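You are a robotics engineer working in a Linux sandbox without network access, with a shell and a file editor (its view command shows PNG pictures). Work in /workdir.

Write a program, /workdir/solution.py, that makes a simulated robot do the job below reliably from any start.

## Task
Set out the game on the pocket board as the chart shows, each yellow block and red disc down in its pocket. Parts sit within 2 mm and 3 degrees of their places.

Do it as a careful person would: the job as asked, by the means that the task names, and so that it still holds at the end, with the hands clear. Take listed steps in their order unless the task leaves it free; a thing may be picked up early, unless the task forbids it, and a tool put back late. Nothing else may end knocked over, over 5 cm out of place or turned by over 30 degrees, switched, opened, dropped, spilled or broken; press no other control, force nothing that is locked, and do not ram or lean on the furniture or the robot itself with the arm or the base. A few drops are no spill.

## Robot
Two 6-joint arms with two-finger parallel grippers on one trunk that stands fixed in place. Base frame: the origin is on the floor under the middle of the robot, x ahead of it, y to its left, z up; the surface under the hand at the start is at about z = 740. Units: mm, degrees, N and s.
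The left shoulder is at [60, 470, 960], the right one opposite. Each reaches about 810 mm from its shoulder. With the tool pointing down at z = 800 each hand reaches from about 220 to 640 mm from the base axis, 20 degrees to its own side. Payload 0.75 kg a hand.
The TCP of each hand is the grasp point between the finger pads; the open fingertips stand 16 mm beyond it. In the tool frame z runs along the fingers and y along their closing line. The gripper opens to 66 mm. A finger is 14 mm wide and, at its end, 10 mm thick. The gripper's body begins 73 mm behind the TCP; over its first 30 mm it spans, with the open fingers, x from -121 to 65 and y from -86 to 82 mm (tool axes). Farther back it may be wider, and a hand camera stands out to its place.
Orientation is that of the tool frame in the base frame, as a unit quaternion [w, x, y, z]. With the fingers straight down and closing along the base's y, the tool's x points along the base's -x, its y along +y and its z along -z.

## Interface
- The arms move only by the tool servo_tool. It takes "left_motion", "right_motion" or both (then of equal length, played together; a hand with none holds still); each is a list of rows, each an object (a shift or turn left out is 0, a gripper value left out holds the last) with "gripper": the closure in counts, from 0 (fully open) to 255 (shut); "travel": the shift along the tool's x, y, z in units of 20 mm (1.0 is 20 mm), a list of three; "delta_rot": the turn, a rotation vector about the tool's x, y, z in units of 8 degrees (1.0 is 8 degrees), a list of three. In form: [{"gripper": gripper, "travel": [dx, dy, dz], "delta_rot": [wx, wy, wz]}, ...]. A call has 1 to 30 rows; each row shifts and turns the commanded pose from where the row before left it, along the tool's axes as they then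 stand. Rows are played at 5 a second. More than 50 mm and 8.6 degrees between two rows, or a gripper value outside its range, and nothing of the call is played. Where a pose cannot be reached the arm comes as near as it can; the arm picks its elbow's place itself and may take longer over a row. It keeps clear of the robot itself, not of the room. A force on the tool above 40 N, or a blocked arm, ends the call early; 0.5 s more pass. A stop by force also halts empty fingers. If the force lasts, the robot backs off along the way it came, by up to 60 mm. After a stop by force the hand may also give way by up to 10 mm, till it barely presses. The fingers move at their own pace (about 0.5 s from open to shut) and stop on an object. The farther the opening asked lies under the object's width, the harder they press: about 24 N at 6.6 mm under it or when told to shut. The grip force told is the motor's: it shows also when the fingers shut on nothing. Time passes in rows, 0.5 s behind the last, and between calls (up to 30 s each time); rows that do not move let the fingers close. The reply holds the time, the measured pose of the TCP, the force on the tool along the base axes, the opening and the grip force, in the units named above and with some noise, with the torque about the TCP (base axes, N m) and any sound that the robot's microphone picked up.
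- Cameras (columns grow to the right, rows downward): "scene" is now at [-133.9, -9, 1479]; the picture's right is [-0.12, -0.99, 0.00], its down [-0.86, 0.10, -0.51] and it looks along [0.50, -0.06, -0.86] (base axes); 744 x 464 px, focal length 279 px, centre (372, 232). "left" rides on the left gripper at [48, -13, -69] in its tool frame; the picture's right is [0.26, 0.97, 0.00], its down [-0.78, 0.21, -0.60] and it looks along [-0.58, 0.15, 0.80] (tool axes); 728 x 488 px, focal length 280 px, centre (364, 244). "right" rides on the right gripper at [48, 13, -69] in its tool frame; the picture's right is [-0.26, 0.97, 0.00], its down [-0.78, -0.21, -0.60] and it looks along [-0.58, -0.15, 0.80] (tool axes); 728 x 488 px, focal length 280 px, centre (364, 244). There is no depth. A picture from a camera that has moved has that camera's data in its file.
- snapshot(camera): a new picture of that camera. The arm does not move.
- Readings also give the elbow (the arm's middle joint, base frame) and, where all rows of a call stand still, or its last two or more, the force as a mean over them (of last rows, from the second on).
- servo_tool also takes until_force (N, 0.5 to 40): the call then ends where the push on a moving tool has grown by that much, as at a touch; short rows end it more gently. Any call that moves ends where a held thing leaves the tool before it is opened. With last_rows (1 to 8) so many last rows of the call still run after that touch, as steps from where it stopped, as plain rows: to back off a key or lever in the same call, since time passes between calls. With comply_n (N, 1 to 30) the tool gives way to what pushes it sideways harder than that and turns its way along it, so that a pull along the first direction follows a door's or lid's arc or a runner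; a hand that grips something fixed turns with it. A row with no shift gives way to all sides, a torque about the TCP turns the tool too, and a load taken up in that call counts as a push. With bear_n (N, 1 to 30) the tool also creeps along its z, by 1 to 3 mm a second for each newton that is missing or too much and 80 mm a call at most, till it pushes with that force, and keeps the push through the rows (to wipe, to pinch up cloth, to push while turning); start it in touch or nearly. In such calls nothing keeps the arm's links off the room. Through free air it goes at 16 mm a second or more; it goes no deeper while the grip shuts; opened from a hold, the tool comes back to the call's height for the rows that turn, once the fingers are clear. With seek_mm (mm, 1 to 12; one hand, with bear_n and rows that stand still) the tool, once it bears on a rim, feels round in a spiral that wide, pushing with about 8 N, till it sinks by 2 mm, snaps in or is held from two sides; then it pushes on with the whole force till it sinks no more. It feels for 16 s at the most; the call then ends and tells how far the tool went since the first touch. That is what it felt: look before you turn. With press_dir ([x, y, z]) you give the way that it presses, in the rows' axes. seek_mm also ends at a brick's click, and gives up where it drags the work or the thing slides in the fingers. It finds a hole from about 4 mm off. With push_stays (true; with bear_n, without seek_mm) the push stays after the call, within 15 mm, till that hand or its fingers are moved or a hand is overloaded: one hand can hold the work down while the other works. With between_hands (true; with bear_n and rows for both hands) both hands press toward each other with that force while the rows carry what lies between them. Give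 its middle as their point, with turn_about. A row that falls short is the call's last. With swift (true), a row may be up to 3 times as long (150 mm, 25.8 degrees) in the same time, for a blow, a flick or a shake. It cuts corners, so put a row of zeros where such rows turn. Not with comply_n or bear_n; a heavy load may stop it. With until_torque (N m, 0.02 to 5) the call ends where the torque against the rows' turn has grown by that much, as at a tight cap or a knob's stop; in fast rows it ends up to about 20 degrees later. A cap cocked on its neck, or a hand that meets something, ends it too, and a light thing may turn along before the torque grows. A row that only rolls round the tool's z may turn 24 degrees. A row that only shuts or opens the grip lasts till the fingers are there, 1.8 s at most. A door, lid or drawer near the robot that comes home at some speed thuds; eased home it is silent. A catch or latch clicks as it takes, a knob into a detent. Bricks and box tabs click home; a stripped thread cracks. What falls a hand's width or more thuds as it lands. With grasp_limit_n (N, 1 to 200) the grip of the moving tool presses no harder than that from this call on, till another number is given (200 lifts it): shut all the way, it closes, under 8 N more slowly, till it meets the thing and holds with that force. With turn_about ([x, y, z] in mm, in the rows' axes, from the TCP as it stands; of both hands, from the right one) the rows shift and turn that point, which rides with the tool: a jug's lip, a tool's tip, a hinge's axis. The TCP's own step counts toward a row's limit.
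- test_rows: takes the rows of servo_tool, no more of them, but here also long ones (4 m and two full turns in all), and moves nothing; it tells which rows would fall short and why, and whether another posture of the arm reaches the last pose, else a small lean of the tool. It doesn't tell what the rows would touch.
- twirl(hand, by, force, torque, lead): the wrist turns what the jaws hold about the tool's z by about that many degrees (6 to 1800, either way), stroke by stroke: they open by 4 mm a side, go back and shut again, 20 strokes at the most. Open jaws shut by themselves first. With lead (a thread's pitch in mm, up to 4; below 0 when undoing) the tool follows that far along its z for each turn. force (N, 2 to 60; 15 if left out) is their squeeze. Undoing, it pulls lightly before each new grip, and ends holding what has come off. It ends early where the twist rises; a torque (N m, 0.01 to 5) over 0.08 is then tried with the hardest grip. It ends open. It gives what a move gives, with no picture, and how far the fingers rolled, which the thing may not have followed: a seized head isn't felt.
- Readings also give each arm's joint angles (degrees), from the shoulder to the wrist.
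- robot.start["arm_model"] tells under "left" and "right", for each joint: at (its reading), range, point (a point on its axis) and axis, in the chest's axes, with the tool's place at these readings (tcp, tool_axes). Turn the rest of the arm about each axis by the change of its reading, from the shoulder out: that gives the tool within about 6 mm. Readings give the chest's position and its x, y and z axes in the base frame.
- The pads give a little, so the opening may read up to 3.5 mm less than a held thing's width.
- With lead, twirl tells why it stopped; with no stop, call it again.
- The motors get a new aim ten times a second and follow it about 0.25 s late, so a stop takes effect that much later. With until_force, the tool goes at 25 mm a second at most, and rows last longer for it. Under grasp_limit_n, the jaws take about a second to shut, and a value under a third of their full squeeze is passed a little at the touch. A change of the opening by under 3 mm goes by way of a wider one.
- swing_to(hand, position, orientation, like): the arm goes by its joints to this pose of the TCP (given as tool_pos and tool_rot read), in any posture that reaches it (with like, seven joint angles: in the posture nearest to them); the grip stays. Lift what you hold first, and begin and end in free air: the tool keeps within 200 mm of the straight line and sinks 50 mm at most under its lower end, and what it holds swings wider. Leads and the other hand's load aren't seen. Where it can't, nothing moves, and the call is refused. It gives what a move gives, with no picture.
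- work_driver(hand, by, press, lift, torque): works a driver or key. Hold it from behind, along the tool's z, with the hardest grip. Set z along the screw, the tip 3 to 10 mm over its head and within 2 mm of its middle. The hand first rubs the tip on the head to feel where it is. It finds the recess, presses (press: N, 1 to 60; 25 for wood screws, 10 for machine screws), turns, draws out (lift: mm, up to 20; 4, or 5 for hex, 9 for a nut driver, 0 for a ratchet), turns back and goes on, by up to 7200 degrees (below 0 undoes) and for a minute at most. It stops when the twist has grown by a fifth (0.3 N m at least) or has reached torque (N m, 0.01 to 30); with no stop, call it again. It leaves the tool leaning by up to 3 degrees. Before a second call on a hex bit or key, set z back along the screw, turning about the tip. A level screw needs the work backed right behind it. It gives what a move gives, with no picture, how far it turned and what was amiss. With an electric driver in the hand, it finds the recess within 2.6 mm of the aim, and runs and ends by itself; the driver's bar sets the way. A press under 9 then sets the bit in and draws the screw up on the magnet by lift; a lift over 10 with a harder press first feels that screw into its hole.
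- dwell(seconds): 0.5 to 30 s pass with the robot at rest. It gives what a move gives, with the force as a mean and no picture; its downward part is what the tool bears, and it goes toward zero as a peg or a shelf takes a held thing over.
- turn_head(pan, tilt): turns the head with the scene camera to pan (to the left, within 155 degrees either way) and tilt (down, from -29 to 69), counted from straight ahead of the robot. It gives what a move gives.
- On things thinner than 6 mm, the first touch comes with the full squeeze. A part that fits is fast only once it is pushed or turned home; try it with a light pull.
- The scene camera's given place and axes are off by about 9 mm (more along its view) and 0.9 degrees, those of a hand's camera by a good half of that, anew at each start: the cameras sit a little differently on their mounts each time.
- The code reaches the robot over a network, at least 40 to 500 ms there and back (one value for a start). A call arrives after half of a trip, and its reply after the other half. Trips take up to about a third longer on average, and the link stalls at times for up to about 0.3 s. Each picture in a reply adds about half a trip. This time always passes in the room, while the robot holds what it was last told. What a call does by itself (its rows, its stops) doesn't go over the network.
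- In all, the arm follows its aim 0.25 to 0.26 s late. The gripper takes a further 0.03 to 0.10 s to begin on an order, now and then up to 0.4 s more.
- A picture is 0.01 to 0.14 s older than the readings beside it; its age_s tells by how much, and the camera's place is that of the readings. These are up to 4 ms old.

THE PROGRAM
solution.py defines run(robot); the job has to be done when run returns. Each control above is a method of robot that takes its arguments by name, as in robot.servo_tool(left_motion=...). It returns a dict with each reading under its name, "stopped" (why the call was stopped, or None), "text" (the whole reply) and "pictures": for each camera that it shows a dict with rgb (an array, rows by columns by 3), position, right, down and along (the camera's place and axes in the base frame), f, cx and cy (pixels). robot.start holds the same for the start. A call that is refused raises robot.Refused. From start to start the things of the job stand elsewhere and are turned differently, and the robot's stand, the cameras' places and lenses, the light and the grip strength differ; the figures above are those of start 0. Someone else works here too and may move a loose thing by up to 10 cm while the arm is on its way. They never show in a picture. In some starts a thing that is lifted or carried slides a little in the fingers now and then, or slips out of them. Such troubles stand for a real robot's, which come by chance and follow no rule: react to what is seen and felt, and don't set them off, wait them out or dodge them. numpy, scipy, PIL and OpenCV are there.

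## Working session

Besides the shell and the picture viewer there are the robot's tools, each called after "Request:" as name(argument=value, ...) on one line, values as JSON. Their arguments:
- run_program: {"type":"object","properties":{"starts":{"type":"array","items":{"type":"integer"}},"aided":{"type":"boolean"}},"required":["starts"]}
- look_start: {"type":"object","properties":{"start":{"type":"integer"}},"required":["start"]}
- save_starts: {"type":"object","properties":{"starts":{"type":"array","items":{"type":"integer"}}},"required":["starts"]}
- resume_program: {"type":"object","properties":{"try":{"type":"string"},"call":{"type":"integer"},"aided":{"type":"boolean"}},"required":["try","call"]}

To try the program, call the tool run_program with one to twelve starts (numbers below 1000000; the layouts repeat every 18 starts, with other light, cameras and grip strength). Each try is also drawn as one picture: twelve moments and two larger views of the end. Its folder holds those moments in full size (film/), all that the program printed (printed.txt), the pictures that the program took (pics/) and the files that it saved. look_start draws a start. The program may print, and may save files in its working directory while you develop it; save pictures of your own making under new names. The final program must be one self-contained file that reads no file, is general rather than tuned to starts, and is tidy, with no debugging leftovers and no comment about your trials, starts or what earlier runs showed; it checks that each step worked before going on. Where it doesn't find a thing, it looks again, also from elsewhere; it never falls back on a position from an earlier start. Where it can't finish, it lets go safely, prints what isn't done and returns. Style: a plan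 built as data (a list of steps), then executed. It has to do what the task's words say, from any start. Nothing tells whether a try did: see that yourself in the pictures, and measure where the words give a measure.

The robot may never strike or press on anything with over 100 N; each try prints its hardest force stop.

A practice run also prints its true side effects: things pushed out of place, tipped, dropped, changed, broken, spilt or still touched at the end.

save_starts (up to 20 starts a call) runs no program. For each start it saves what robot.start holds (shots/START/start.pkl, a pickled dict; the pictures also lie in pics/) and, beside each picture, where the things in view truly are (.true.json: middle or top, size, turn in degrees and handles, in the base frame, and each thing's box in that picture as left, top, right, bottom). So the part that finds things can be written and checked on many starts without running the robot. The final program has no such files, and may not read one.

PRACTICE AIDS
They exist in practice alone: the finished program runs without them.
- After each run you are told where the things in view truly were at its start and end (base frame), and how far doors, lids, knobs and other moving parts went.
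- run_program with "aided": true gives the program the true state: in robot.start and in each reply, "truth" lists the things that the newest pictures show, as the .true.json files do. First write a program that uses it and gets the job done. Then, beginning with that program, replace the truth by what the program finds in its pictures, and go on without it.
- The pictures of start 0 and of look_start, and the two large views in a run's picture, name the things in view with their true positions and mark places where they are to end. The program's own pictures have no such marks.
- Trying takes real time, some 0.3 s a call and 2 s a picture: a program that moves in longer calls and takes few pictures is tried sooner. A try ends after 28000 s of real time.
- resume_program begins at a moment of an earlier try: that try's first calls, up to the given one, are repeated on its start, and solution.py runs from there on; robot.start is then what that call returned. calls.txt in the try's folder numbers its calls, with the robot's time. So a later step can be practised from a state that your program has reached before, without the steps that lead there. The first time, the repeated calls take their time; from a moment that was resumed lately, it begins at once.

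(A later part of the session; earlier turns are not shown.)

```bash
cd /workdir; cat parts/h_job.py
```

```text
# ---------------------------------------------------------------- the steps

HEAD_POSES = [(0, 50), (20, 50), (-20, 50), (0, 38), (0, 62)]
SWEEP_POINTS = [(-130, 200), (170, 200), (0, 0), (170, -200), (-130, -200)]
PLAY_AREA = 410.0
CLOSE_DISTANCES = (175, 205, 240)
RUN_UP = np.radians([1.0, 0, 0, 1.5, 0, 1.5])
INSERTION_TRIES, RIM_TOUCHES = 20, 4
ROUNDS = 40


class Job:
    """The steps that a plan is made of. Each raises Trouble when it has not worked."""

    def __init__(self, robot):
        self.robot, self.table = robot, Table()
        self.hands = [Hand(robot, side) for side in ("left", "right")]
        self.scene_base = np.eye(4)

    def execute(self, plan):
        for action, *arguments in plan:
            action in ("inspect", "sweep", "recover", "park") or note("--", _Robot.calls, action, *[getattr(a, "side", None) or (a.kind.colour + str(a.pose[:2, 3]) if isinstance(a, Piece) else a[:2, 3] if np.ndim(a) == 2 else a) for a in arguments])  # DEV
            getattr(self, action)(*arguments)

    def attempt(self, *planners):
        """Makes each plan in turn and executes it. Tells whether all went well."""
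        try:
            for planner in planners:
                self.execute(planner())
        except (Trouble, self.robot.Refused) as trouble:
            print(f"Looking again: {trouble}.")
            note("TROUBLE", _Robot.calls, trouble)  # DEV
            return False
        return True

    # -------- getting about

    def travel(self, hand, goal):
        """Takes the hand to a pose above the things, the other hand having made way."""
        for other in self.hands:
            if other is not hand:
                self.park(other)
        hand.parked = False
        self.cross(hand, goal)

    def cross(self, hand, goal):
        hand.local = np.eye(4)
        for height in TRAVEL_HEIGHT + np.array([0, 10, 20, 35, 60, 100, 140]):
            stops = [lifted(hand.tool(), height), lifted(goal, height)]
            if self.table.room(hand.tool(hand.line(*stops, 15)), hand.opening, hand.load, hand.grip).min() > 20:
                break
        stops = [stop for stop, end in zip(stops, (hand.tool(), goal)) if stop[2, 3] > end[2, 3] + 5]
        for stop in stops + [goal]:
            hand.move(stop, step=25 if hand.load else 35)

    def park(self, hand):
        if not hand.parked:
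            self.cross(hand, hand.base @ shift(300, 400 * np.sign(hand.chain.shoulder[1]), 1050) @ hand_pose(0, 0))
            hand.parked = True

    def viewpoints(self, hand, point, distances, room):
        poses = np.concatenate([hand.aimed_at(point, distance) for distance in distances])
        return poses[(self.table.room(poses, FULL_OPENING) > room) & (poses[:, 2, 3] > 70)]

    def go_to_see(self, hand, point, distances, views=(), room=20):
        """Takes the hand to where it sees the point aslant, and otherwise than these views. Tells whether it can."""
        poses = self.viewpoints(hand, point, distances, room)
        if len(poses):
            joints, rays = hand.joints(poses), (poses @ hand.mount)[:, :3, 3] - point
            costs = (((np.degrees(np.arccos(unit(rays)[:, 2])) - 35) / 12) ** 2 + norm(rays, axis=1) / 25
                     + np.maximum(20 - hand.chain.margin(joints), 0) / 5 + 0.5 * abs(joints - hand.q)[:, 5]
                     + sum(25 * np.maximum(unit(rays) @ unit(view.eye - point) - 0.68, 0) for view in views))
            hand.set_opening(FULL_OPENING)
            self.travel(hand, poses[costs.argmin()])
        return len(poses) > 0

    # -------- looking

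    def scene_view(self):
        picture = self.robot.snapshot(camera="scene")["pictures"]["scene"]
        keep("view", side="scene", pose=self.scene_base @ camera_pose(picture), f=picture["f"])  # DEV
        return View(picture, self.scene_base @ camera_pose(picture))

    def find_board_and_chart(self):
        for pan, tilt in HEAD_POSES:
            self.robot.turn_head(pan=pan, tilt=tilt)
            self.scene_base = shift(-450, 0, -TABLE_HEIGHT)
            view = self.scene_view()
            score, rough = search_board(view, 340, 30)
            board = fit_board(view, rough, spread((5, 5, 0.01), (0.01, 0.01, 2)), (2, 1.5)).pose
            self.scene_base, view.pose = inv(board) @ self.scene_base, inv(board) @ view.pose
            chart = read_chart(view) if score > 0.6 else None
            note("scene", score, to_six(inv(self.scene_base)) / spread(1, 1), chart and ("".join(k.colour[0] for _, k in sorted(chart[0].items())), to_six(chart[1]) / spread(1, 1)))  # DEV
            if chart:
                self.table.wanted = chart[0]
                self.table.fixtures = [(CHART_SHAPE, chart[1]), (ROBOT_STAND, self.scene_base)]
                for hand in self.hands:
                    hand.base = self.scene_base
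                return
        raise Trouble("the board and the chart were not found")

    def calibrate(self, hand):
        centre = np.array([0, 0, BOARD_TOP])
        if not any(self.go_to_see(hand, centre, [distance], room=39) and hand.sight_board()
                   for distance in (260, 320, 220)):
            raise Trouble(f"the {hand.side} camera does not find the board")
        postures = [hand.q]
        while len(hand.sightings) < 6 and len(postures) < 12:
            poses = self.viewpoints(hand, centre, [220], room=35)
            if not len(poses):
                break
            self.travel(hand, hand.least_alike(poses, postures))
            postures.append(hand.q)
            hand.sight_board()
        if len(hand.sightings) < 4:
            raise Trouble(f"the {hand.side} camera does not see the board well enough")
        self.table.fixtures[1] = (ROBOT_STAND, hand.base)

    def patches(self, view, explained=()):
        """The patches of colour round the board, other than the chart's marks, that may be pieces."""
        return [Piece(kind, shift(*point[:2]), promise=strength - norm(point) / 2000)
                for kind in KINDS for strength, point in spot_patches(view, kind, explained)
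                if norm(point) < PLAY_AREA and not self.table.on_chart(view.eye, point)]

    def locate(self, views, piece):
        """Fits the piece or patch to the views. Gives None if there is nothing but perhaps a mark on the chart."""
        fit = Finder(views, piece.kind, self.table.outlines(piece)).locate(piece.middle)
        if fit is None:
            return None
        middle = Piece(piece.kind, fit.pose).middle
        return None if all(self.table.on_chart(view.eye, middle) for view in views) else fit

    def add_patches(self, patches):
        for patch in patches:
            if not any(piece.kind is patch.kind and piece.gap_to(patch.middle) < 28 for piece in self.table.pieces):
                self.table.pieces.append(patch)

    def survey(self):
        """Looks the table over with the head camera; a piece that no longer shows has to be measured anew."""
        patches = self.patches(self.scene_view())
        self.table.pieces = [piece for piece in self.table.pieces if piece.promise == 1]
        for piece in self.table.pieces:
            piece.known &= any(patch.kind is piece.kind and patch.gap_to(piece.middle) < 28 for patch in patches)
        self.add_patches(patches)
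        note("survey", *["%s%s%.2f%s" % (p.kind.colour[0], p.pose[:2, 3].round(), p.promise, "K" * int(p.known)) for p in self.table.pieces if p.promise > 0])  # DEV

    def sweep(self, hand, point):
        """Looks with a hand's camera for pieces that the head camera does not show."""
        if any(self.table.lacking(kind) > 0 for kind in KINDS) and self.go_to_see(hand, np.array([*point, 0]), [280]):
            self.add_patches(self.patches(hand.look(), self.table.outlines()))

    def measure(self, hand, piece):
        """Measures a piece from two sides, and from more while it is unclear or amiss. Forgets it if it is gone."""
        table, views, fit = self.table, [], None
        while len(views) < (4 if fit else 3) and self.go_to_see(hand, piece.middle, CLOSE_DISTANCES, views):
            views.append(hand.look_near_board(table.outlines()))
            fit = self.locate(views, piece) if len(views) > 1 else None
            if fit:
                piece.pose, piece.promise = fit.pose, 1.0
                if fit.merit > 1.55 and not table.is_astray(piece) and not piece.toppled:
                    break
        piece.known = fit is not None
        if fit:
            table.pieces = [other for other in table.pieces if other is piece or other.kind is not piece.kind
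                            or other.gap_to(piece.middle) > (12 if other.promise == 1 else 35)]
        else:
            table.forget(piece)

    def inspect(self, piece):
        """Measures a piece or patch with the nearer hand, unless enough of its kind are known."""
        if not piece.known and piece in self.table.pieces and self.table.lacking(piece.kind) > 0:
            self.measure(min(self.hands, key=lambda hand: norm(piece.middle - hand.shoulder)), piece)

    def doubt(self):
        for piece in self.table.pieces:
            piece.known = False

    # -------- handling

    def best_hold(self, hand, piece, place):
        """The tool's pose, the opening on the way down and the piece's width between the pads."""
        tools, costs = self.table.holds_toward(hand, piece, place)
        costs = costs + 0.3 * abs(hand.joints(tools) - hand.q)[..., 5]
        heading, style = np.unravel_index(costs.argmin(), costs.shape)
        if costs[heading, style] == np.inf:
            raise Trouble(f"there is no way to take a {piece.kind.name}")
        note("hold", heading, style, "lean %.0f cost %.1f" % (-np.degrees(np.arcsin(tools[heading, style][2, 0])), costs[heading, style]))  # DEV
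        return tools[heading, style], openings_for(piece)[heading], piece.kind.widths[heading]

    def look_before_taking(self, hand, piece):
        """Makes sure that the piece is still there and that no other one has turned up beside it. Gives its pose."""
        table = self.table
        view = hand.look_near_board(table.outlines())
        pose = Finder([view], piece.kind, table.outlines(piece)).confirm(piece.pose)
        if pose is None:
            raise Trouble(f"a {piece.kind.name} is not where it was")
        for patch in self.patches(view, table.outlines()):
            fit = patch.gap_to(piece.middle) < 100 and self.locate([view], patch)
            if fit:
                table.pieces.append(Piece(patch.kind, fit.pose))
                self.doubt()
                raise Trouble(f"a {patch.kind.name} has turned up in a new place")
        return pose

    def pick(self, hand, piece, place):
        """Takes the piece with a hold that also suits the place it is to go to, and lifts it."""
        grasp, opening, width = self.best_hold(hand, piece, place)
        piece.known = False
        self.table.failures.append(grasp)
        hand.set_opening(opening)
        self.travel(hand, hover_of(grasp))
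        pose = self.look_before_taking(hand, piece)
        grasp, piece.pose = shift(*Piece(piece.kind, pose).middle - piece.middle) @ grasp, pose
        hand.move(lifted(grasp, TRAVEL_HEIGHT - 10), step=10)
        hand.reach_down(grasp)
        hand.set_opening(0)
        note("width", hand.opening)  # DEV
        hand.grip, hand.grip_width = grip_after_closing(piece, hand.tool()), width
        if not hand.holds():
            hand.set_opening(max(opening, hand.opening + 5))
            raise Trouble(f"the fingers did not close well on a {piece.kind.name}")
        self.table.failures.pop()
        hand.load = piece
        hand.move(lifted(hand.tool()), step=10)
        hand.check_load()

    def cost_of_putting(self, hand, places):
        tools = shift(z=3) @ places @ inv(hand.grip)
        return self.table.rate(hand, tools, hand.grip_width + RELEASE_PLAY, hand.load, places[0])

    def carry(self, hand, place):
        """Brings the load over a place, at the best of the headings that are alike there. Gives that pose."""
        places = place @ headings_of(hand.load.kind)
        costs = self.cost_of_putting(hand, places) + 0.3 * abs(hand.joints(places @ inv(hand.grip)) - hand.q)[:, 5]
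        if costs.min() == np.inf:
            raise Trouble(f"there is no way to put down a {hand.load.kind.name}")
        note("carry", "cost %.1f margin %.0f" % (costs.min(), hand.margin(places[costs.argmin()] @ inv(hand.grip))))  # DEV
        self.travel(hand, lifted(places[costs.argmin()] @ inv(hand.grip)))
        hand.check_load()
        return places[costs.argmin()]

    def measure_grip(self, hand):
        """Sees the board and the load in one picture. Tells whether the load was made out."""
        piece = hand.load
        piece.pose = hand.carried()
        view = hand.look_near_board(self.table.outlines())
        fit = Finder([view], piece.kind, self.table.outlines(piece)).held(hand.tool(), hand.grip)
        note("in hand", "%.2f" % fit.coloured, "%.2f %.2f" % (fit.share, fit.match), to_six(inv(hand.carried()) @ fit.pose) / spread(1, 1))  # DEV
        if fit.convincing:
            hand.grip = inv(hand.tool()) @ fit.pose
        return fit.convincing

    def insert(self, hand, place):
        """Lines the load up just over its pocket and lowers it; after a touch on the rim it starts afresh."""
        kind = hand.load.kind
        place = self.carry(hand, place)
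        depth, bias, measured, touches = kind.mouth - kind.seat, np.zeros(2), False, 0

        def over(height):
            return shift(*bias, height) @ place @ inv(hand.grip)

        def miss():
            hand.check_load()
            return hand.carried()[:3, 3] - place[:3, 3]

        for attempt in range(INSERTION_TRIES):
            if attempt:
                hand.move(shift(z=12) @ hand.tool(), step=4, free=False)
                hand.move(hand.tool(hand.joints(over(46)) + RUN_UP), step=10)
                hand.move(over(46), step=3)
            hand.move(over(22), step=8)
            if not measured:
                measured = self.measure_grip(hand)
                if self.cost_of_putting(hand, place[None])[0] == np.inf:
                    raise Trouble(f"a {kind.name} has shifted too far in the fingers")
                if tilt_of(hand.carried()) > np.radians(4) or norm(miss()[:2]) > 4:
                    continue
            hand.move(over(depth + 2.5), step=2.5, free=False)
            off = miss()
            note("gate", attempt, off, hand.force, bias)  # DEV
            if hand.force[2] > 6:
                measured, touches = False, touches + 1
            elif abs(off[:2]).max() > kind.tolerance + 0.05 * attempt:
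                bias = np.clip(bias - 0.4 * off[:2], -2, 2)
            else:
                hand.nudge([*-0.6 * off[:2], depth - 3.5 - off[2]])
                note("lower", miss(), hand.force)  # DEV
                for _ in range(2):
                    if miss()[2] > 1 and hand.force[2] < 5:
                        hand.nudge([0, 0, -2])
                        note("push", miss(), hand.force)  # DEV
                if miss()[2] < depth - 2.4:
                    return self.let_go(hand)
                measured, touches = False, touches + 1
            if touches == RIM_TOUCHES:
                break
        self.table.failures.append(over(0))
        raise Trouble(f"a {kind.name} does not go into its pocket")

    def lower_onto_table(self, hand, place):
        hand.move(shift(z=20) @ place @ inv(hand.grip), step=8)
        hand.move(place @ inv(hand.grip), step=3, free=False)
        for _ in range(3):
            if hand.force[2] < 4 and hand.carried()[2, 3] > place[2, 3] - 2:
                hand.nudge([0, 0, -2])
        note("down", hand.carried()[:3, 3] - place[:3, 3], hand.force)  # DEV
        self.let_go(hand)

    def set_down(self, hand, place):
        self.measure_grip(hand)
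        self.lower_onto_table(hand, self.carry(hand, place))

    def set_aside(self, hand):
        self.measure_grip(hand)
        _, place = self.table.landing(hand, hand.load, hand.grip, hand.opening)
        if place is None:
            raise Trouble(f"there is no free spot for a {hand.load.kind.name}")
        note("landing", "cost %.1f tilt %.0f" % (_, np.degrees(tilt_of(place))), place[:3, 3])  # DEV
        self.travel(hand, lifted(place @ inv(hand.grip)))
        self.lower_onto_table(hand, place)

    def let_go(self, hand):
        hand.relax()
        hand.load.pose, hand.load = hand.carried(), None
        hand.set_opening(hand.opening + RELEASE_PLAY)
        hand.move(shift(z=15) @ hand.tool(), step=3, free=False)
        hand.move(lifted(hand.tool()), step=10)

    def check(self, hand, piece):
        """Makes sure that the piece which the hand has just let go lies as it should."""
        self.measure(hand, piece)
        if not piece.known or piece.toppled or self.table.is_astray(piece):
            raise Trouble(f"a {piece.kind.name} does not lie as it should yet")

    def recover(self, hand):
        """Frees the hand after trouble: what it still holds is set down on a clear spot."""
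        if hand.parked:
            return
        hand.relax()
        if hand.load and hand.opening < 4:
            self.table.forget(hand.load)
            hand.load = None
            self.doubt()
        hand.move(lifted(hand.tool()), step=8, free=False)
        hand.reset_command()
        if hand.load:
            self.set_aside(hand)

    # -------- plans

    def plan_clearing(self):
        return [(action, hand) for action in ("recover", "park") for hand in self.hands]

    def plan_set_up(self):
        steps = [] if self.table.wanted else [("find_board_and_chart",)]
        return steps + [("survey",)] + [("calibrate", hand) for hand in self.hands if len(hand.sightings) < 4]

    def plan_inspection(self):
        """Close looks at the most promising patches, side by side, and then at the others."""
        table = self.table
        patches = sorted((piece for piece in table.pieces if not piece.known), key=lambda piece: -piece.promise)
        likely = []
        for kind in KINDS:
            likely += [piece for piece in patches if piece.kind is kind][:max(table.lacking(kind), 0)]
        likely.sort(key=lambda piece: piece.middle[1])
        return [("inspect", piece) for piece in likely + [piece for piece in patches if piece not in likely]]

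    def plan_sweep(self):
        return [("sweep", self.hands[point[1] < 0], point) for point in SWEEP_POINTS]


def run(robot):
    """Works in rounds of looking and doing, till a fresh look at every piece leaves nothing to do."""
    job, all_looked_at = Job(robot), False
    for _ in range(ROUNDS):
        if job.attempt(job.plan_clearing, job.plan_set_up, job.plan_inspection, job.plan_sweep, job.plan_inspection):
            plan = plan_work(job.table, job.hands)
            if not plan and job.table.write_off_loose_pieces():
                continue
            if not plan and all_looked_at:
                break
            all_looked_at = job.attempt(lambda: plan) and not (plan and job.table.open_cells())
            if all_looked_at:
                job.doubt()
    if not any(job.attempt(job.plan_clearing) for _ in range(3)):
        print("Not done: the hands are not clear.")
    print(job.table.report())
```

```bash
cd /workdir; cat parts/g_table.py; cat parts/e_calib.py
```

```text
# ---------------------------------------------------------------- holds and room

# Styles of holding an upright piece: lean and skew in degrees, and how many mm short of its axis the pads stay.
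PLAIN_STYLES = [(lean, 0, 0) for lean in (-20, -10, 0, 10, 20, 28, 35, 41, 47, 52)]
FAR_STYLES = [(52, side * skew, short) for side in (-1, 1) for skew, short in ((8, 3), (14, 3), (14, 8))]
STYLES = {DISC: PLAIN_STYLES, BLOCK: PLAIN_STYLES + FAR_STYLES}
PAD = np.array(list(product(np.linspace(-3, 11, 8), [0], np.linspace(-10, 16, 27))))
PAD_MIDDLE = shift(4, 0, 10)
LANDING_TURNS = hand_pose(*np.radians(list(product(range(0, 360, 30), range(-40, 53, 4)))).T)
TRAVEL_HEIGHT = 88.0
PICK_PLAY, RELEASE_PLAY = 16.0, 9.0


def headings_of(kind):
    return turn(2, np.linspace(0, 2 * np.pi, len(kind.widths), endpoint=False))


def upright_holds(kind):
    """Tool poses in a piece's frame by heading and style, and how awkward each is."""
    holds = []
    for lean, skew, short in STYLES[kind]:
        leaning = hand_pose(0, np.radians(lean))
        pad = apply(leaning, PAD)
        lowest = pad[:, 2].min()
        tips = max(kind.tips, min(lean / 2 - 1, kind.height - 13))
        touching = pad[pad[:, 2] < lowest + min(kind.height - tips, 16)]
        holds.append(turn(2, np.radians(skew)) @ shift(-touching[:, 0].mean() - short, 0, tips - lowest) @ leaning)
    return headings_of(kind)[:, None] @ np.array(holds), abs(np.array(STYLES[kind]))[:, 1:].sum(1) / 4


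def toppled_holds(kind, leans=range(-180, 180, 6), shorts=(0, 0.5, 1)):
    """Like upright_holds, but from all round. The fingers cannot get at a block's narrow part past its foot."""
    leans, shorts = np.array(list(product(leans, shorts))).T
    tools = hand_pose(0, np.radians(leans)) @ inv(PAD_MIDDLE)
    tools[:, :3, 3] -= min(kind.height / 3, 8) * shorts[:, None] * tools[:, :3, 2]
    narrow = np.array(kind.widths)[:, None] < max(kind.widths)
    return (headings_of(kind)[:, None] @ shift(z=0.66 * kind.height) @ tools,
            np.where(narrow & (abs(leans) > 90), np.inf, 8 * shorts ** 2))


UPRIGHT_HOLDS = {kind: upright_holds(kind) for kind in KINDS}
TOPPLED_HOLDS = {kind: toppled_holds(kind) for kind in KINDS}
RIGHTING_HOLDS = toppled_holds(BLOCK, (-60, -54, 66, 72), [0])[0].reshape(-1, 4, 4)


def grip_after_closing(piece, tool):
    """The piece's pose in the tool's frame once the pads have centred it and turned it square to themselves."""
    grip = inv(tool) @ piece.pose
    middle = shift(z=piece.kind.height / 2)
    closing = grip[1, :3] * [1, 1, 0]
    if piece.kind is BLOCK:
        closing[abs(closing).argmin()] = 0
    closing /= norm(closing)
    grip = grip @ middle @ to_pose(np.r_[0, 0, 0, np.cross(closing, grip[1, :3])])
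    grip[1, 3] = 0
    return grip @ inv(middle)


def lifted(tools, height=TRAVEL_HEIGHT):
    out = tools.copy()
    out[..., 2, 3] = np.maximum(out[..., 2, 3], height)
    return out


def hover_of(tools):
    """Poses from which the camera sees what the fingers are about to take."""
    return lifted(tools @ shift(z=-60))


def openings_for(piece):
    """How far the fingers open, for each heading, to go down round a piece."""
    play = RELEASE_PLAY if over_board(piece.pose) or piece.toppled else PICK_PLAY
    return np.minimum(np.array(piece.kind.widths) + play, FULL_OPENING)


def clearance(points, obstacles):
    """The least distance, up to 40 mm, from each set of points to the obstacles."""
    gaps = np.full(points.shape[:-1], 40.0)
    for solid, place in obstacles:
        local = apply(inv(place), points)
        near = ((local > solid.corners.min(0) - 40) & (local < solid.corners.max(0) + 40)).all(-1)
        gaps[near] = np.minimum(gaps[near], solid.distance(local[near]))
    return gaps.min(-1)


@dataclass
class Table:
    """What is known of the things on the table, and the tool poses at which something has gone wrong."""
    wanted: dict = field(default_factory=dict)
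    fixtures: list = field(default_factory=list)
    pieces: list = field(default_factory=list)
    failures: list = field(default_factory=list)

    def obstacles(self, but=None, board=True):
        hulls = [solid for piece in self.pieces if piece is not but for solid in piece.hull()]
        return self.fixtures + hulls + [(BOARD_SHAPE, np.eye(4))] * board

    def outlines(self, but=None):
        return [solid for piece in self.pieces if piece.promise == 1 and piece is not but for solid in piece.solids()]

    def on_chart(self, eye, point):
        """Whether what the eye sees at this point is one of the chart's printed marks."""
        back = inv(self.fixtures[0][1])
        return CHART_PRINT.cuts(apply(back, eye), apply(back, point[None]))[0]

    def forget(self, piece):
        self.pieces = [other for other in self.pieces if other is not piece]

    def is_placed(self, piece):
        return any(kind is piece.kind and piece.sits_in(cell) for cell, kind in self.wanted.items())

    def is_astray(self, piece):
        return over_board(piece.pose) and not self.is_placed(piece)

    def loose_pieces(self):
        return [piece for piece in self.pieces if piece.known and not self.is_placed(piece)]

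    def open_cells(self):
        return [cell for cell, kind in self.wanted.items()
                if not any(piece.known and piece.kind is kind and piece.sits_in(cell) for piece in self.pieces)]

    def lacking(self, kind):
        """How many pieces of this kind are still to be found."""
        found = [piece for piece in self.pieces if piece.known and piece.kind is kind]
        counting = sum(self.is_placed(piece) or not piece.written_off for piece in found)
        return list(self.wanted.values()).count(kind) - counting

    def write_off_loose_pieces(self):
        """What no hand can get at may be no piece at all, and must not end the search. Tells whether there is any."""
        pieces = [piece for piece in self.loose_pieces() if not piece.written_off]
        for piece in pieces:
            piece.written_off = True
        return bool(pieces)

    def report(self):
        if not self.wanted:
            return "Not done: the board and the chart were not found, so no piece is set out."
        gaps = [f"{self.wanted[i, j].name} in the {ROWS[i]} row, {COLUMNS[j]}" for i, j in self.open_cells()]
        return "Not done: " + "; ".join(gaps) + "." if gaps else "The game is set out."

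    def room(self, tools, opening, load=None, grip=None):
        """Clearance of a gripper, and of the load in its grip, that moves above the things."""
        carried = [apply(tools @ grip, load.kind.corners)] if load else []
        return clearance(np.concatenate([*gripper_points(tools, opening), *carried], -2), self.obstacles(load))

    def rate(self, hand, tools, openings, piece, place):
        """Costs of the tool poses that hold the piece at this place; infinite where there is no reach or no room."""
        margin = np.min([hand.margin(poses) for poses in (tools, lifted(tools), hover_of(tools))], 0)
        usable, costs = (margin > 1) & (abs(tools[..., 2, 1]) < 0.25), np.full(margin.shape, np.inf)
        tools, floor = tools[usable], BOARD_TOP if over_board(place) else 0
        fingers, body = gripper_points(tools, np.broadcast_to(openings, margin.shape)[usable])
        obstacles = self.obstacles(piece, board=not floor)
        gaps = np.min([clearance(fingers, obstacles), clearance(body, obstacles) - 3, body[..., 2].min(-1) - floor], 0)
        fits = (gaps > 1.5) & (fingers[..., 2].min(-1) > floor)
        leans = np.degrees(np.arcsin(tools[:, 2, 0]))
        failures = sum(norm(tools - failed, axis=1) @ [1, 1, 1, 0.01] < 0.8 for failed in self.failures)
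        costs[usable] = (((leans + 8) / 15) ** 2 + np.maximum(40 / margin[usable] - 2.5, 0) + 10 * failures
                         + np.where(fits, (np.maximum(11 - gaps, 0) / 2.5) ** 2, np.inf))
        return costs

    def grasps(self, hand, piece, place=None):
        """Tool poses by heading and style, and their costs, for taking the piece or for putting it at a place."""
        kind = piece.kind
        there = piece if place is None else Piece(kind, place)
        holds, strain = TOPPLED_HOLDS[kind] if there.toppled else UPRIGHT_HOLDS[kind]
        frame = there.pose
        if not there.toppled:
            height = there.middle[2] - kind.height / 2
            if over_board(frame):
                height, strain = max(height, BOARD_TOP + 2 - kind.tips), 20 * strain
            frame = shift(*there.middle[:2], height) @ turn(2, yaw_of(frame))
        openings = openings_for(piece) if place is None else np.array(kind.widths) + RELEASE_PLAY
        return frame @ holds, strain + self.rate(hand, frame @ holds, openings[:, None], piece, there.pose)

    def style_costs(self, hand, piece, place=None):
        if place is not None and any(other.gap_to(place[:3, 3]) < 52 for other in self.pieces if other is not piece):
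            return np.full(len(STYLES[piece.kind]), np.inf)
        return self.grasps(hand, piece, place)[1].min(0)

    def free_spots(self, piece, distance):
        """Clear places on the table beside the board, those of least distance(point) first."""
        points = np.array(list(product(range(-125, 241, 25), range(-225, 276, 25), [1.0])))
        points = points[clearance(points[:, None], self.obstacles(piece)) >= 40]
        return [shift(*point[:2]) for point in sorted(points, key=distance)
                if all(other.gap_to(point) > 75 for other in self.pieces if other is not piece)]

    def landing(self, hand, piece, grip, width):
        """The best pose, with its cost, in which to set a held piece down beside the board.

        If the hand cannot lean far enough to stand it up, it is laid so that a fresh hold can do that.
        """
        kind, best = piece.kind, (np.inf, None)
        poses = LANDING_TURNS @ grip
        poses[:, :3, 3] = -poses[:, :3, 2] * kind.height / 2
        poses[:, 2, 3] -= apply(poses, kind.corners)[..., 2].min(1)
        tilts = np.degrees(tilt_of(poses))
        lying = abs(tilts - np.degrees(tilt_of(BLOCK.stances[2 if width > 20 else 1]))) < 3
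        stance = np.select([tilts < 25, lying, tilts > 175], [(tilts / 7) ** 2, 50, 150], np.inf)
        poses, lying, stance = poses[stance < np.inf], lying[stance < np.inf], stance[stance < np.inf]
        for spot in self.free_spots(piece, lambda point: abs(norm((point - hand.shoulder)[:2]) - 470))[:48:3]:
            costs = stance + self.rate(hand, spot @ poses @ inv(grip), width + RELEASE_PLAY, piece, spot)
            again = lying & (costs < best[0])
            next_holds = (spot @ poses[again])[:, None] @ RIGHTING_HOLDS
            costs[again] += self.rate(hand, next_holds, width + PICK_PLAY, piece, spot).min(1)
            if len(costs) and costs.min() < best[0]:
                best = (costs.min(), spot @ poses[costs.argmin()])
        return best

    def holds_toward(self, hand, piece, place):
        """Like grasps, with the cost of going on to the place; or, with no place, of setting the piece aside."""
        tools, costs = self.grasps(hand, piece)
        if place is not None:
            return tools, costs + self.style_costs(hand, piece, place)
        onward = np.full(costs.shape, np.inf)
        for hold in zip(*np.unravel_index(np.argsort(costs, axis=None)[:64], costs.shape)):
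            if costs[hold] < np.inf:
                grip = grip_after_closing(piece, tools[hold])
                onward[hold] = self.landing(hand, piece, grip, piece.kind.widths[hold[0]])[0]
        return tools, costs + onward


# ---------------------------------------------------------------- the plan

RELAY_COST = 25.0


def plan_relay(table, hands, piece, target):
    """Two carries by way of a free spot, for a piece that no hand can take straight to its target."""
    picks = [table.style_costs(hand, piece) for hand in hands]
    places = [table.style_costs(hand, piece, target) for hand in hands]
    spots = table.free_spots(piece, lambda point: max(norm(point - hand.shoulder) for hand in hands))[:24:2]
    best, carries = np.inf, []
    for spot, yaw in product(spots, np.radians([0, 45] if piece.kind is BLOCK else [0])):
        spot = spot @ turn(2, yaw)
        there = [table.style_costs(hand, piece, spot) for hand in hands]
        first, second = np.add(picks, there).min(1), np.add(there, places).min(1)
        if first.min() + second.min() < best:
            best = first.min() + second.min()
            carries = [(hands[first.argmin()], spot), (hands[second.argmin()], target)]
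    return best, carries


def plan_next(table, hands):
    """The next piece to be placed and its carries as (hand, place): discs before blocks, far cells before near."""
    loose = [piece for piece in table.loose_pieces() if not piece.toppled]
    cells = sorted(table.open_cells(), key=lambda cell: (KINDS.index(table.wanted[cell]), -cell[0]))
    targets = [seat_pose(table.wanted[cell], cell) for cell in cells]
    picks = [[table.style_costs(hand, piece) for hand in hands] for piece in loose]
    costs = np.full((len(cells), len(loose), len(hands)), np.inf)
    ranks = np.full(costs.shape[:2], 1e6)
    for (i, cell), (j, piece) in product(enumerate(cells), enumerate(loose)):
        if piece.kind is table.wanted[cell]:
            costs[i, j] = np.add(picks[j], [table.style_costs(hand, piece, targets[i]) for hand in hands]).min(1)
            relayed = RELAY_COST + min(np.min(picks[j]), 100)
            ranks[i, j] = min(costs[i, j].min(), relayed) + piece.gap_to(targets[i][:3, 3]) / 200
    for i, j in zip(*linear_sum_assignment(ranks)):
        best, carries = costs[i, j].min(), [(hands[costs[i, j].argmin()], targets[i])]
        if best > RELAY_COST and loose[j].kind is table.wanted[cells[i]]:
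            relay, two = plan_relay(table, hands, loose[j], targets[i])
            best, carries = (relay, two) if relay + RELAY_COST / 2 < best else (best, carries)
        if best < np.inf:
            note("next", loose[j].kind.colour, loose[j].pose[:2, 3], cells[i], "%.1f" % best, [(hand.side, place[:2, 3]) for hand, place in carries])  # DEV
            return loose[j], carries
    return None, []


def plan_carries(table, hands):
    """The steps that fill the open cells, worked out on a copy of the table."""
    originals = {replace(piece): piece for piece in table.pieces}
    trial, steps = replace(table, pieces=list(originals)), []
    while True:
        piece, carries = plan_next(trial, hands)
        if piece is None:
            return steps
        for hand, place in carries:
            steps += [("pick", hand, originals[piece], place),
                      ("insert" if over_board(place) else "set_down", hand, place),
                      ("check", hand, originals[piece])]
            piece.pose = place


def plan_setting_aside(table, hands, pieces):
    """The steps that take the first of these pieces that can be got at to a free spot, upright if possible."""
    for piece in pieces:
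        costs = [table.holds_toward(hand, piece, None)[1].min() for hand in hands]
        note("aside", piece.kind.colour, piece.middle, costs)  # DEV
        if min(costs) < np.inf:
            hand = hands[np.argmin(costs)]
            return [("pick", hand, piece, None), ("set_aside", hand), ("check", hand, piece)]
    return []


def plan_work(table, hands):
    """Toppled pieces are stood up first. If nothing can be placed, pieces are moved to where they are handier."""
    loose = sorted(table.loose_pieces(), key=lambda piece: not over_board(piece.pose))
    return (plan_setting_aside(table, hands, [piece for piece in loose if piece.toppled])
            or plan_carries(table, hands)
            or plan_setting_aside(table, hands, loose if table.open_cells() else []))


# ---------------------------------------------------------------- hand-eye calibration

def hand_pose(heading, lean, sideways=0.0):
    """Fingers down, the camera on the side away from the heading, and the tips leaning toward the heading."""
    return turn(2, heading) @ turn(0, sideways) @ turn(1, np.pi - lean)


VIEW_TURNS = hand_pose(*np.radians(list(product(range(0, 360, 15), range(-30, 46, 15), (0, -15, 15)))).T)


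class Hand(Arm):
    """An arm that learns from pictures of the board where its fingers and its camera truly are."""

    def __init__(self, robot, side):
        super().__init__(robot, side)
        self.given_mount = inv(self.chain.forward(self.q)) @ camera_pose(robot.start["pictures"][side])
        self.mount = self.given_mount
        self.sightings = []
        self.load, self.grip, self.grip_width = None, np.eye(4), 0.0
        self.parked = False

    @property
    def shoulder(self):
        return apply(self.base, self.chain.shoulder)

    def carried(self):
        return self.tool() @ self.grip

    def holds(self):
        return -4.5 < self.opening - self.grip_width < 2.5

    def check_load(self):
        if not self.holds():
            raise Trouble(f"a {self.load.kind.name} has slipped from the fingers")

    def reach_down(self, grasp):
        """Lowers the open fingers round a piece, slowly and in stages, so that a touch ends it early."""
        for height, step in ((34, 8), (16, 5), (0.5, 4)):
            self.move(shift(z=height) @ grasp, step, free=False)
            miss = self.tool()[:3, 3] - grasp[:3, 3] - [0, 0, height]
            note("reach", height, miss, self.force)  # DEV
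            if miss[2] > 5 and self.force[2] > 8 or norm(miss[:2]) > 6:
                raise Trouble("the fingers did not get down round a piece")
        for _ in range(4):
            if self.tool()[2, 3] > grasp[2, 3] + 1.4:
                self.nudge([0, 0, -1.5])
            elif self.tool()[2, 3] < grasp[2, 3] - 2.3:
                self.move(shift(z=10) @ grasp, 4, free=False)
                self.move(shift(z=2) @ grasp, 3, free=False)
        note("reach", self.tool()[:3, 3] - grasp[:3, 3], self.force)  # DEV

    def look(self):
        picture = self.robot.snapshot(camera=self.side)["pictures"][self.side]
        keep("view", side=self.side, pose=self.tool() @ self.mount, tool=self.tool(), opening=self.opening, grip=self.grip, f=picture["f"])  # DEV
        return View(picture, self.tool() @ self.mount, fingers_at(self.tool(), self.opening))

    def look_near_board(self, solids):
        """Takes a picture and corrects the arm's model for the present posture by what shows of the board."""
        view = self.look()
        fit = fit_board(view, np.eye(4), spread(1.5, 0.4), (5, 3, 2, 2), solids)
        note("board", fit.sought, fit.agreeing, to_six(fit.pose) / spread(1, 1))  # DEV
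        if fit.agreeing > 50 and fit.share > 0.5:
            view.pose, self.local = inv(fit.pose) @ view.pose, inv(fit.pose) @ self.local
        return view

    def sight_board(self):
        """Looks for the board and, if it shows well, refits the arm's model. Gives the view, or None."""
        view = self.look()
        score, pose = search_board(view, 60, 10)
        fit = fit_board(view, pose, spread(20, 6), (14, 8, 4, 2, 2))
        note("sight", self.side, "%.2f" % score, fit.sought, fit.agreeing, to_six(fit.pose) / spread(1, 1))  # DEV
        if score < 0.4 or fit.agreeing < 200 or fit.share < 0.6:
            return None
        view.pose = inv(fit.pose) @ view.pose
        covariance = inv(fit.information) + np.diag(spread(0.2, 0.06) ** 2)
        self.sightings.append((self.q, view.pose, np.linalg.cholesky(inv(covariance)).T))
        self.refit()
        return view

    def refit(self):
        """Least squares for the arm's stand, its joints' zeros and the camera's mount."""
        joints, cameras, weights = map(np.array, zip(*self.sightings))
        stand = self.base @ shift(*self.chain.shoulder)
        if len(joints) == 1:
            self.first_stand = stand
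        deviations = np.r_[spread(30, 1.5), np.radians([1, 1.5, 1.5, 3, 3, 3]), spread(6, 0.4)]

        def model(x):
            x = x * deviations
            base = self.first_stand @ to_pose(x[:6]) @ shift(*-self.chain.shoulder)
            return base, x[6:12], shift(*x[12:15]) @ self.given_mount @ to_pose(np.r_[0, 0, 0, x[15:]])

        def misses(x):
            base, offsets, mount = model(x)
            boards = to_six(base @ self.chain.forward(joints + offsets) @ mount @ inv(cameras))
            return np.r_[(weights @ boards[..., None]).ravel(), x]

        result = least_squares(misses, np.zeros(18), loss="soft_l1", f_scale=2.0)
        self.base, self.offsets, self.mount = model(result.x)

    def aimed_at(self, point, distance):
        """Tool poses within reach from which the camera sees the point clear of the fingers."""
        poses = VIEW_TURNS.copy()
        poses[:, :3, 3] = point - poses[:, :3, :3] @ apply(self.mount, distance * np.array([0, -0.37, 0.93]))
        return poses[self.margin(poses) > 6]

    def least_alike(self, poses, postures):
        """The pose whose joint angles differ most from all these postures."""
        gaps = norm((self.joints(poses)[:, None] - postures) * [1, 1, 1, 1, 1, 0.3], axis=-1)
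        return poses[gaps.min(1).argmax()]
```

```bash
cd /workdir; cat dev/devlog.py; cat dev/sm.py; cut -c1-330 runs/032_start3009/notes.txt | head -40; ls runs | tail -40; ls runs/*/moves.pkl
```

```text
# ---- development only
import pickle as _pickle, traceback as _tb
_LOG = []
MOVES = []
_TXT = open('notes.txt', 'w')
np.set_printoptions(suppress=True, precision=2, linewidth=220)


def note(*a):
    print(*a, file=_TXT, flush=True)


def keep(tag, **kw):
    _LOG.append(dict(tag=tag, call=_Robot.calls, **kw))


class _Robot:
    calls = 0

    def __init__(self, robot):
        self._r = robot
        self.start = robot.start
        self.Refused = robot.Refused
        self.last = robot.start
        self.truth = robot.start.get('truth')
        keep('start', reply={k: v for k, v in robot.start.items() if k != 'pictures'})

    def __getattr__(self, name):
        def call(**kw):
            r = getattr(self._r, name)(**kw)
            _Robot.calls += 1
            if 'time_s' in r:
                self.last = r
            if r.get('pictures'):
                self.truth = r.get('truth')
            keep(name, kw={k: v for k, v in kw.items() if 'motion' not in k}, reply={k: v for k, v in r.items() if k != 'pictures' and (k != 'truth' or r.get('pictures')) and (k != 'text' or r.get('stopped') or 'sound' in r['text'] or 'hear' in r['text'])})
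            if r.get('stopped'):
                note('STOP', _Robot.calls, r['text'][:400].replace(chr(10), ' | '))
            if r.get('pictures') and self.truth and kw.get('camera') == 'scene':
                note('truth', *['%s%s' % (t['name'][:1], (*map(int, t['centre']), int(t['yaw']), t['tilt'])) for t in self.truth if t['name'] in ('thick disc', 'glued block', 'game chart')])
            return r
        return call


_inner = run


def run(robot):
    try:
        _inner(_Robot(robot))
    except Exception:
        note(_tb.format_exc())
        print(_tb.format_exc()[-600:])
    finally:
        _pickle.dump(MOVES, open('moves.pkl', 'wb'))
        _pickle.dump(_LOG, open('log.pkl', 'wb'))
# compact summary of runs: anomalies only
import sys,re,glob,numpy as np
def nums(s): return [float(x) for x in re.findall(r'-?\d+\.?\d*',s)]
for run in sys.argv[1:]:
  for d in sorted(glob.glob(f'/workdir/runs/{run}*')):
    L=open(d+'/notes.txt').read().split('\n'); step=''; gates=[]; cols=[]; touches=0; out=[]; lows=0; mm=[]; ch=[]
    for l in L:
        w=l.split(' ')[0]
        if w=='--':
            step=l[3:60]
            if 'insert' in l: gates.append(0); lows=0
            if 'set_' in l: out.append(step)
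        elif w=='gate': gates[-1]+=1
        elif w=='lower':
            lows+=1; touches+=lows>1
        elif w in('TROUBLE','STOP','aside','landing','Traceback'): out.append(l[:170]+'  @'+step)
        elif w=='locate':
            if 'none' in l:
                if 'pick' not in step: out.append(l+'  @'+step)
            else:
                v=nums(l); cols.append(v[-4]); mm.append(v[-3]+3*v[-2]-2)
                if v[-1]>0 or v[3]>2.5 or mm[-1]<1.2 or 'pick' in step: out.append(l+'  @'+step)
        elif w=='confirm':
            v=nums(l); ch.append(v[2])
            if v[2]<.82: out.append(l+'  @'+step)
        elif w=='in':
            v=nums(l)
            if v[1]+3*v[2]-2<1.35 or max(map(abs,v[3:]))>4: out.append(l+'  @'+step)
        elif w=='sight':
            v=nums(l)
            if v[0]<.6 or v[2]<300: out.append(l)
        elif w=='scene':
            if nums(l)[0]<.8 or 'yyrrryyry' not in l: out.append(l)
        elif w=='hold':
            if nums(l)[-1]>30: out.append(l+'  @'+step)
        elif w=='reach':
            v=nums(l)
            if v[-1]>6: out.append(l+'  @'+step)
    print('==',d.split('/')[-1],'gates',gates,'touches',touches,'merit min %.2f'%min(mm+[9]),"confirm min %.2f col min %.2f"%(min(ch+[9]),min(cols+[9])))
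    for o in out: print('  ',o)
-- 8 find_board_and_chart
truth g(355, -398, 759, -33, 0) t(446, -328, 746, -126, 0) g(366, -301, 759, 81, 0) g(542, -371, 759, -175, 0) t(270, -320, 746, -170, 0) t(539, 71, 746, -126, 0) t(296, 140, 746, 79, 0) g(287, 53, 759, -171, 0) g(402, 7, 759, 50, 0)
scene 0.9185246 [ 323.49 -134.25  740.      0.      0.      0.27] ('yyrrryyry', array([310.88,  37.92,   0.  ,   0.  ,   0.  ,  -2.46]))
-- 10 survey
truth g(355, -398, 759, -33, 0) t(446, -328, 746, -126, 0) g(366, -301, 759, 81, 0) g(542, -371, 759, -175, 0) t(270, -320, 746, -170, 0) t(539, 71, 746, -126, 0) t(296, 140, 746, 79, 0) g(287, 53, 759, -171, 0) g(402, 7, 759, 50, 0)
survey r[-27. 288.]0.12 r[ -54. -174.]0.16 r[ 126. -180.]0.13 r[222. 222.]0.08 y[ 66. 156.]0.18 y[-45. 201.]0.15 y[  45. -147.]0.14 y[  18. -234.]0.08 y[ 198. -210.]0.05
-- 11 calibrate left
sight left 0.85 530 523 [  0.36 -11.06  -5.19   0.5    0.82   1.32]
sight left 0.84 545 545 [-0.9  -3.44 -0.88  0.    0.72 -1.13]
sight left 0.85 422 422 [ 3.17  2.06 -0.06  0.42 -0.18  0.13]
sight left 0.88 480 480 [ 0.1  -0.5   0.19  0.08 -0.22 -0.03]
sight left 0.86 418 418 [ 0.32  0.19 -0.03 -0.1  -0.15 -0.05]
sight left 0.92 542 542 [ 0.45  0.22  0.33  0.03 -0.05  0.  ]
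-- 28 calibrate right
sight right 0.85 507 507 [  4.42 -23.08   3.68  -0.73  -0.9    1.93]
sight right 0.82 505 499 [ 8.97  6.49  6.33 -1.1   4.78  0.28]
lag right goal [  14.51    7.65  141.08   70.71   51.46 -136.34] aim [  14.42    4.63  143.77   70.69   49.21 -135.96] at [  14.09    8.76  141.5    69.63   51.14 -136.49] drift [ 0.19 -3.43  2.64  0.32 -1.94  0.16] [  -8.24 -124.64   98.1 ] [ 3.4  1.  -1.7]
time_s: 103.7 | left_tool_pos: [304.0, 400.6, 1055.8] | left_tool_rot: [-0.004, -0.019, 1.0, 0.007] | left_force: [-0.2, -0.7, 0.9] | left_ft_torque: [-0.03, -0.05, 0.02] | left_gripper_width: 66.0 | left_finger_force: 0.1 | left_joint angles: [16.3, -19.5, 0.0, 110.9, -0.6, 89.3, 18.4] | left_elbow: [18.7, 484.0, 1263.5] | righ
TROUBLE 35 the right arm does not follow its command
-- 40 survey
truth g(355, -398, 759, -33, 0) t(446, -328, 746, -126, 0) g(366, -301, 759, 81, 0) g(542, -371, 759, -175, 0) t(270, -320, 746, -170, 0) t(539, 71, 746, -126, 0) t(296, 140, 746, 79, 0) g(287, 53, 759, -171, 0) g(402, 7, 759, 50, 0)
survey r[-27. 288.]0.12 r[ -54. -174.]0.16 r[ 126. -180.]0.13 r[222. 219.]0.08 y[ 66. 156.]0.18 y[-45. 201.]0.15 y[  36. -144.]0.14 y[  18. -237.]0.08 y[ 198. -207.]0.04
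-- 41 calibrate right
sight right 0.86 492 488 [ 0.11  0.16  0.41 -0.01 -0.01 -0.04]
lag right goal [  26.8    57.41   43.49   30.    116.59 -136.81] aim [  26.57   54.72   45.74   30.09  114.33 -137.03] at [  26.87   58.83   39.97   30.15  117.63 -135.9 ] drift [-0.04 -3.36  3.71 -0.19 -2.44 -0.38] [118.77 -31.45 109.3 ] [-5.9 -3.1 -0.1]
time_s: 130.4 | left_tool_pos: [303.7, 401.0, 1056.8] | left_tool_rot: [-0.002, -0.019, 1.0, 0.006] | left_force: [-0.1, -0.8, 0.2] | left_ft_torque: [-0.02, 0.01, 0.0] | left_gripper_width: 66.0 | left_finger_force: 0.0 | left_joint angles: [16.3, -19.7, 0.0, 110.8, -0.6, 89.4, 18.5] | left_elbow: [16.6, 483.8, 1265.5] | right_
TROUBLE 45 the right arm does not follow its command
-- 50 survey
truth g(355, -398, 759, -33, 0) t(446, -328, 746, -126, 0) g(366, -301, 759, 81, 0) g(542, -371, 759, -175, 0) t(270, -320, 746, -170, 0) t(539, 71, 746, -126, 0) t(296, 140, 746, 79, 0) g(287, 53, 759, -171, 0) g(402, 7, 759, 50, 0)
survey r[-27. 288.]0.12 r[ -54. -174.]0.17 r[ 126. -180.]0.13 r[222. 219.]0.08 y[ 66. 156.]0.18 y[-45. 201.]0.15 y[  39. -144.]0.14 y[  18. -234.]0.08 y[ 198. -210.]0.05
-- 51 calibrate right
sight right 0.87 493 490 [-0.1  -0.21 -0.09 -0.01  0.04 -0.05]
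sight right 0.89 510 510 [ 4.15 -2.44  2.18  0.47 -0.61  0.45]
lag right goal [  11.88    8.45  140.49   72.15   52.12 -160.98] aim [  11.93    5.55  143.05   72.21   49.9  -160.65] at [  11.56    9.35  140.58   70.63   52.04 -160.38] drift [ 0.12 -3.2   2.66  0.62 -2.03 -0.27] [  -0.45 -127.16  101.29] [ 2.9  0.  -2.5]
time_s: 163.9 | left_tool_pos: [303.6, 401.2, 1057.6] | left_tool_rot: [-0.002, -0.019, 1.0, 0.006] | left_force: [0.8, 0.1, -0.6] | left_ft_torque: [-0.01, -0.02, 0.0] | left_gripper_width: 66.0 | left_finger_force: 0.1 | left_joint angles: [16.3, -19.8, 0.0, 110.8, -0.6, 89.4, 18.5] | left_elbow: [16.5, 483.2, 1260.9] | right_
TROUBLE 57 the right arm does not follow its command
025_start138
025_start139
025_start140
026_start1009
026_start1010
026_start1011
026_start1012
026_start1013
026_start1014
026_start1015
026_start1016
026_start1017
026_start1018
026_start1023
026_start1024
027_start1014
027_start1015
028_start1008
028_start1019
028_start1020
028_start1021
028_start1022
028_start1025
028_start1999
028_start2002
028_start2003
028_start2004
029_start2004
030_start1021
030_start2004
031_start3006
031_start3007
031_start3008
031_start3009
031_start3010
031_start3011
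031_start3012
031_start3013
031_start3014
032_start3009
runs/011_start0/moves.pkl
runs/013_start0/moves.pkl
runs/014_start0/moves.pkl
runs/015_start0/moves.pkl
runs/016_start0/moves.pkl
runs/017_start0/moves.pkl
runs/018_start1/moves.pkl
runs/018_start4/moves.pkl
runs/018_start5/moves.pkl
runs/018_start6/moves.pkl
runs/019_start1/moves.pkl
runs/019_start4/moves.pkl
runs/020_start5/moves.pkl
runs/020_start6/moves.pkl
runs/021_start110/moves.pkl
runs/021_start111/moves.pkl
runs/021_start115/moves.pkl
runs/021_start116/moves.pkl
runs/021_start117/moves.pkl
runs/021_start118/moves.pkl
runs/023_start119/moves.pkl
runs/023_start120/moves.pkl
runs/023_start121/moves.pkl
runs/023_start122/moves.pkl
runs/024_start119/moves.pkl
runs/024_start121/moves.pkl
runs/024_start123/moves.pkl
runs/024_start124/moves.pkl
runs/025_start125/moves.pkl
runs/025_start126/moves.pkl
runs/025_start137/moves.pkl
runs/025_start138/moves.pkl
runs/025_start139/moves.pkl
runs/025_start140/moves.pkl
runs/027_start1014/moves.pkl
runs/027_start1015/moves.pkl
runs/029_start2004/moves.pkl
runs/030_start1021/moves.pkl
runs/030_start2004/moves.pkl
runs/032_start3009/moves.pkl
```

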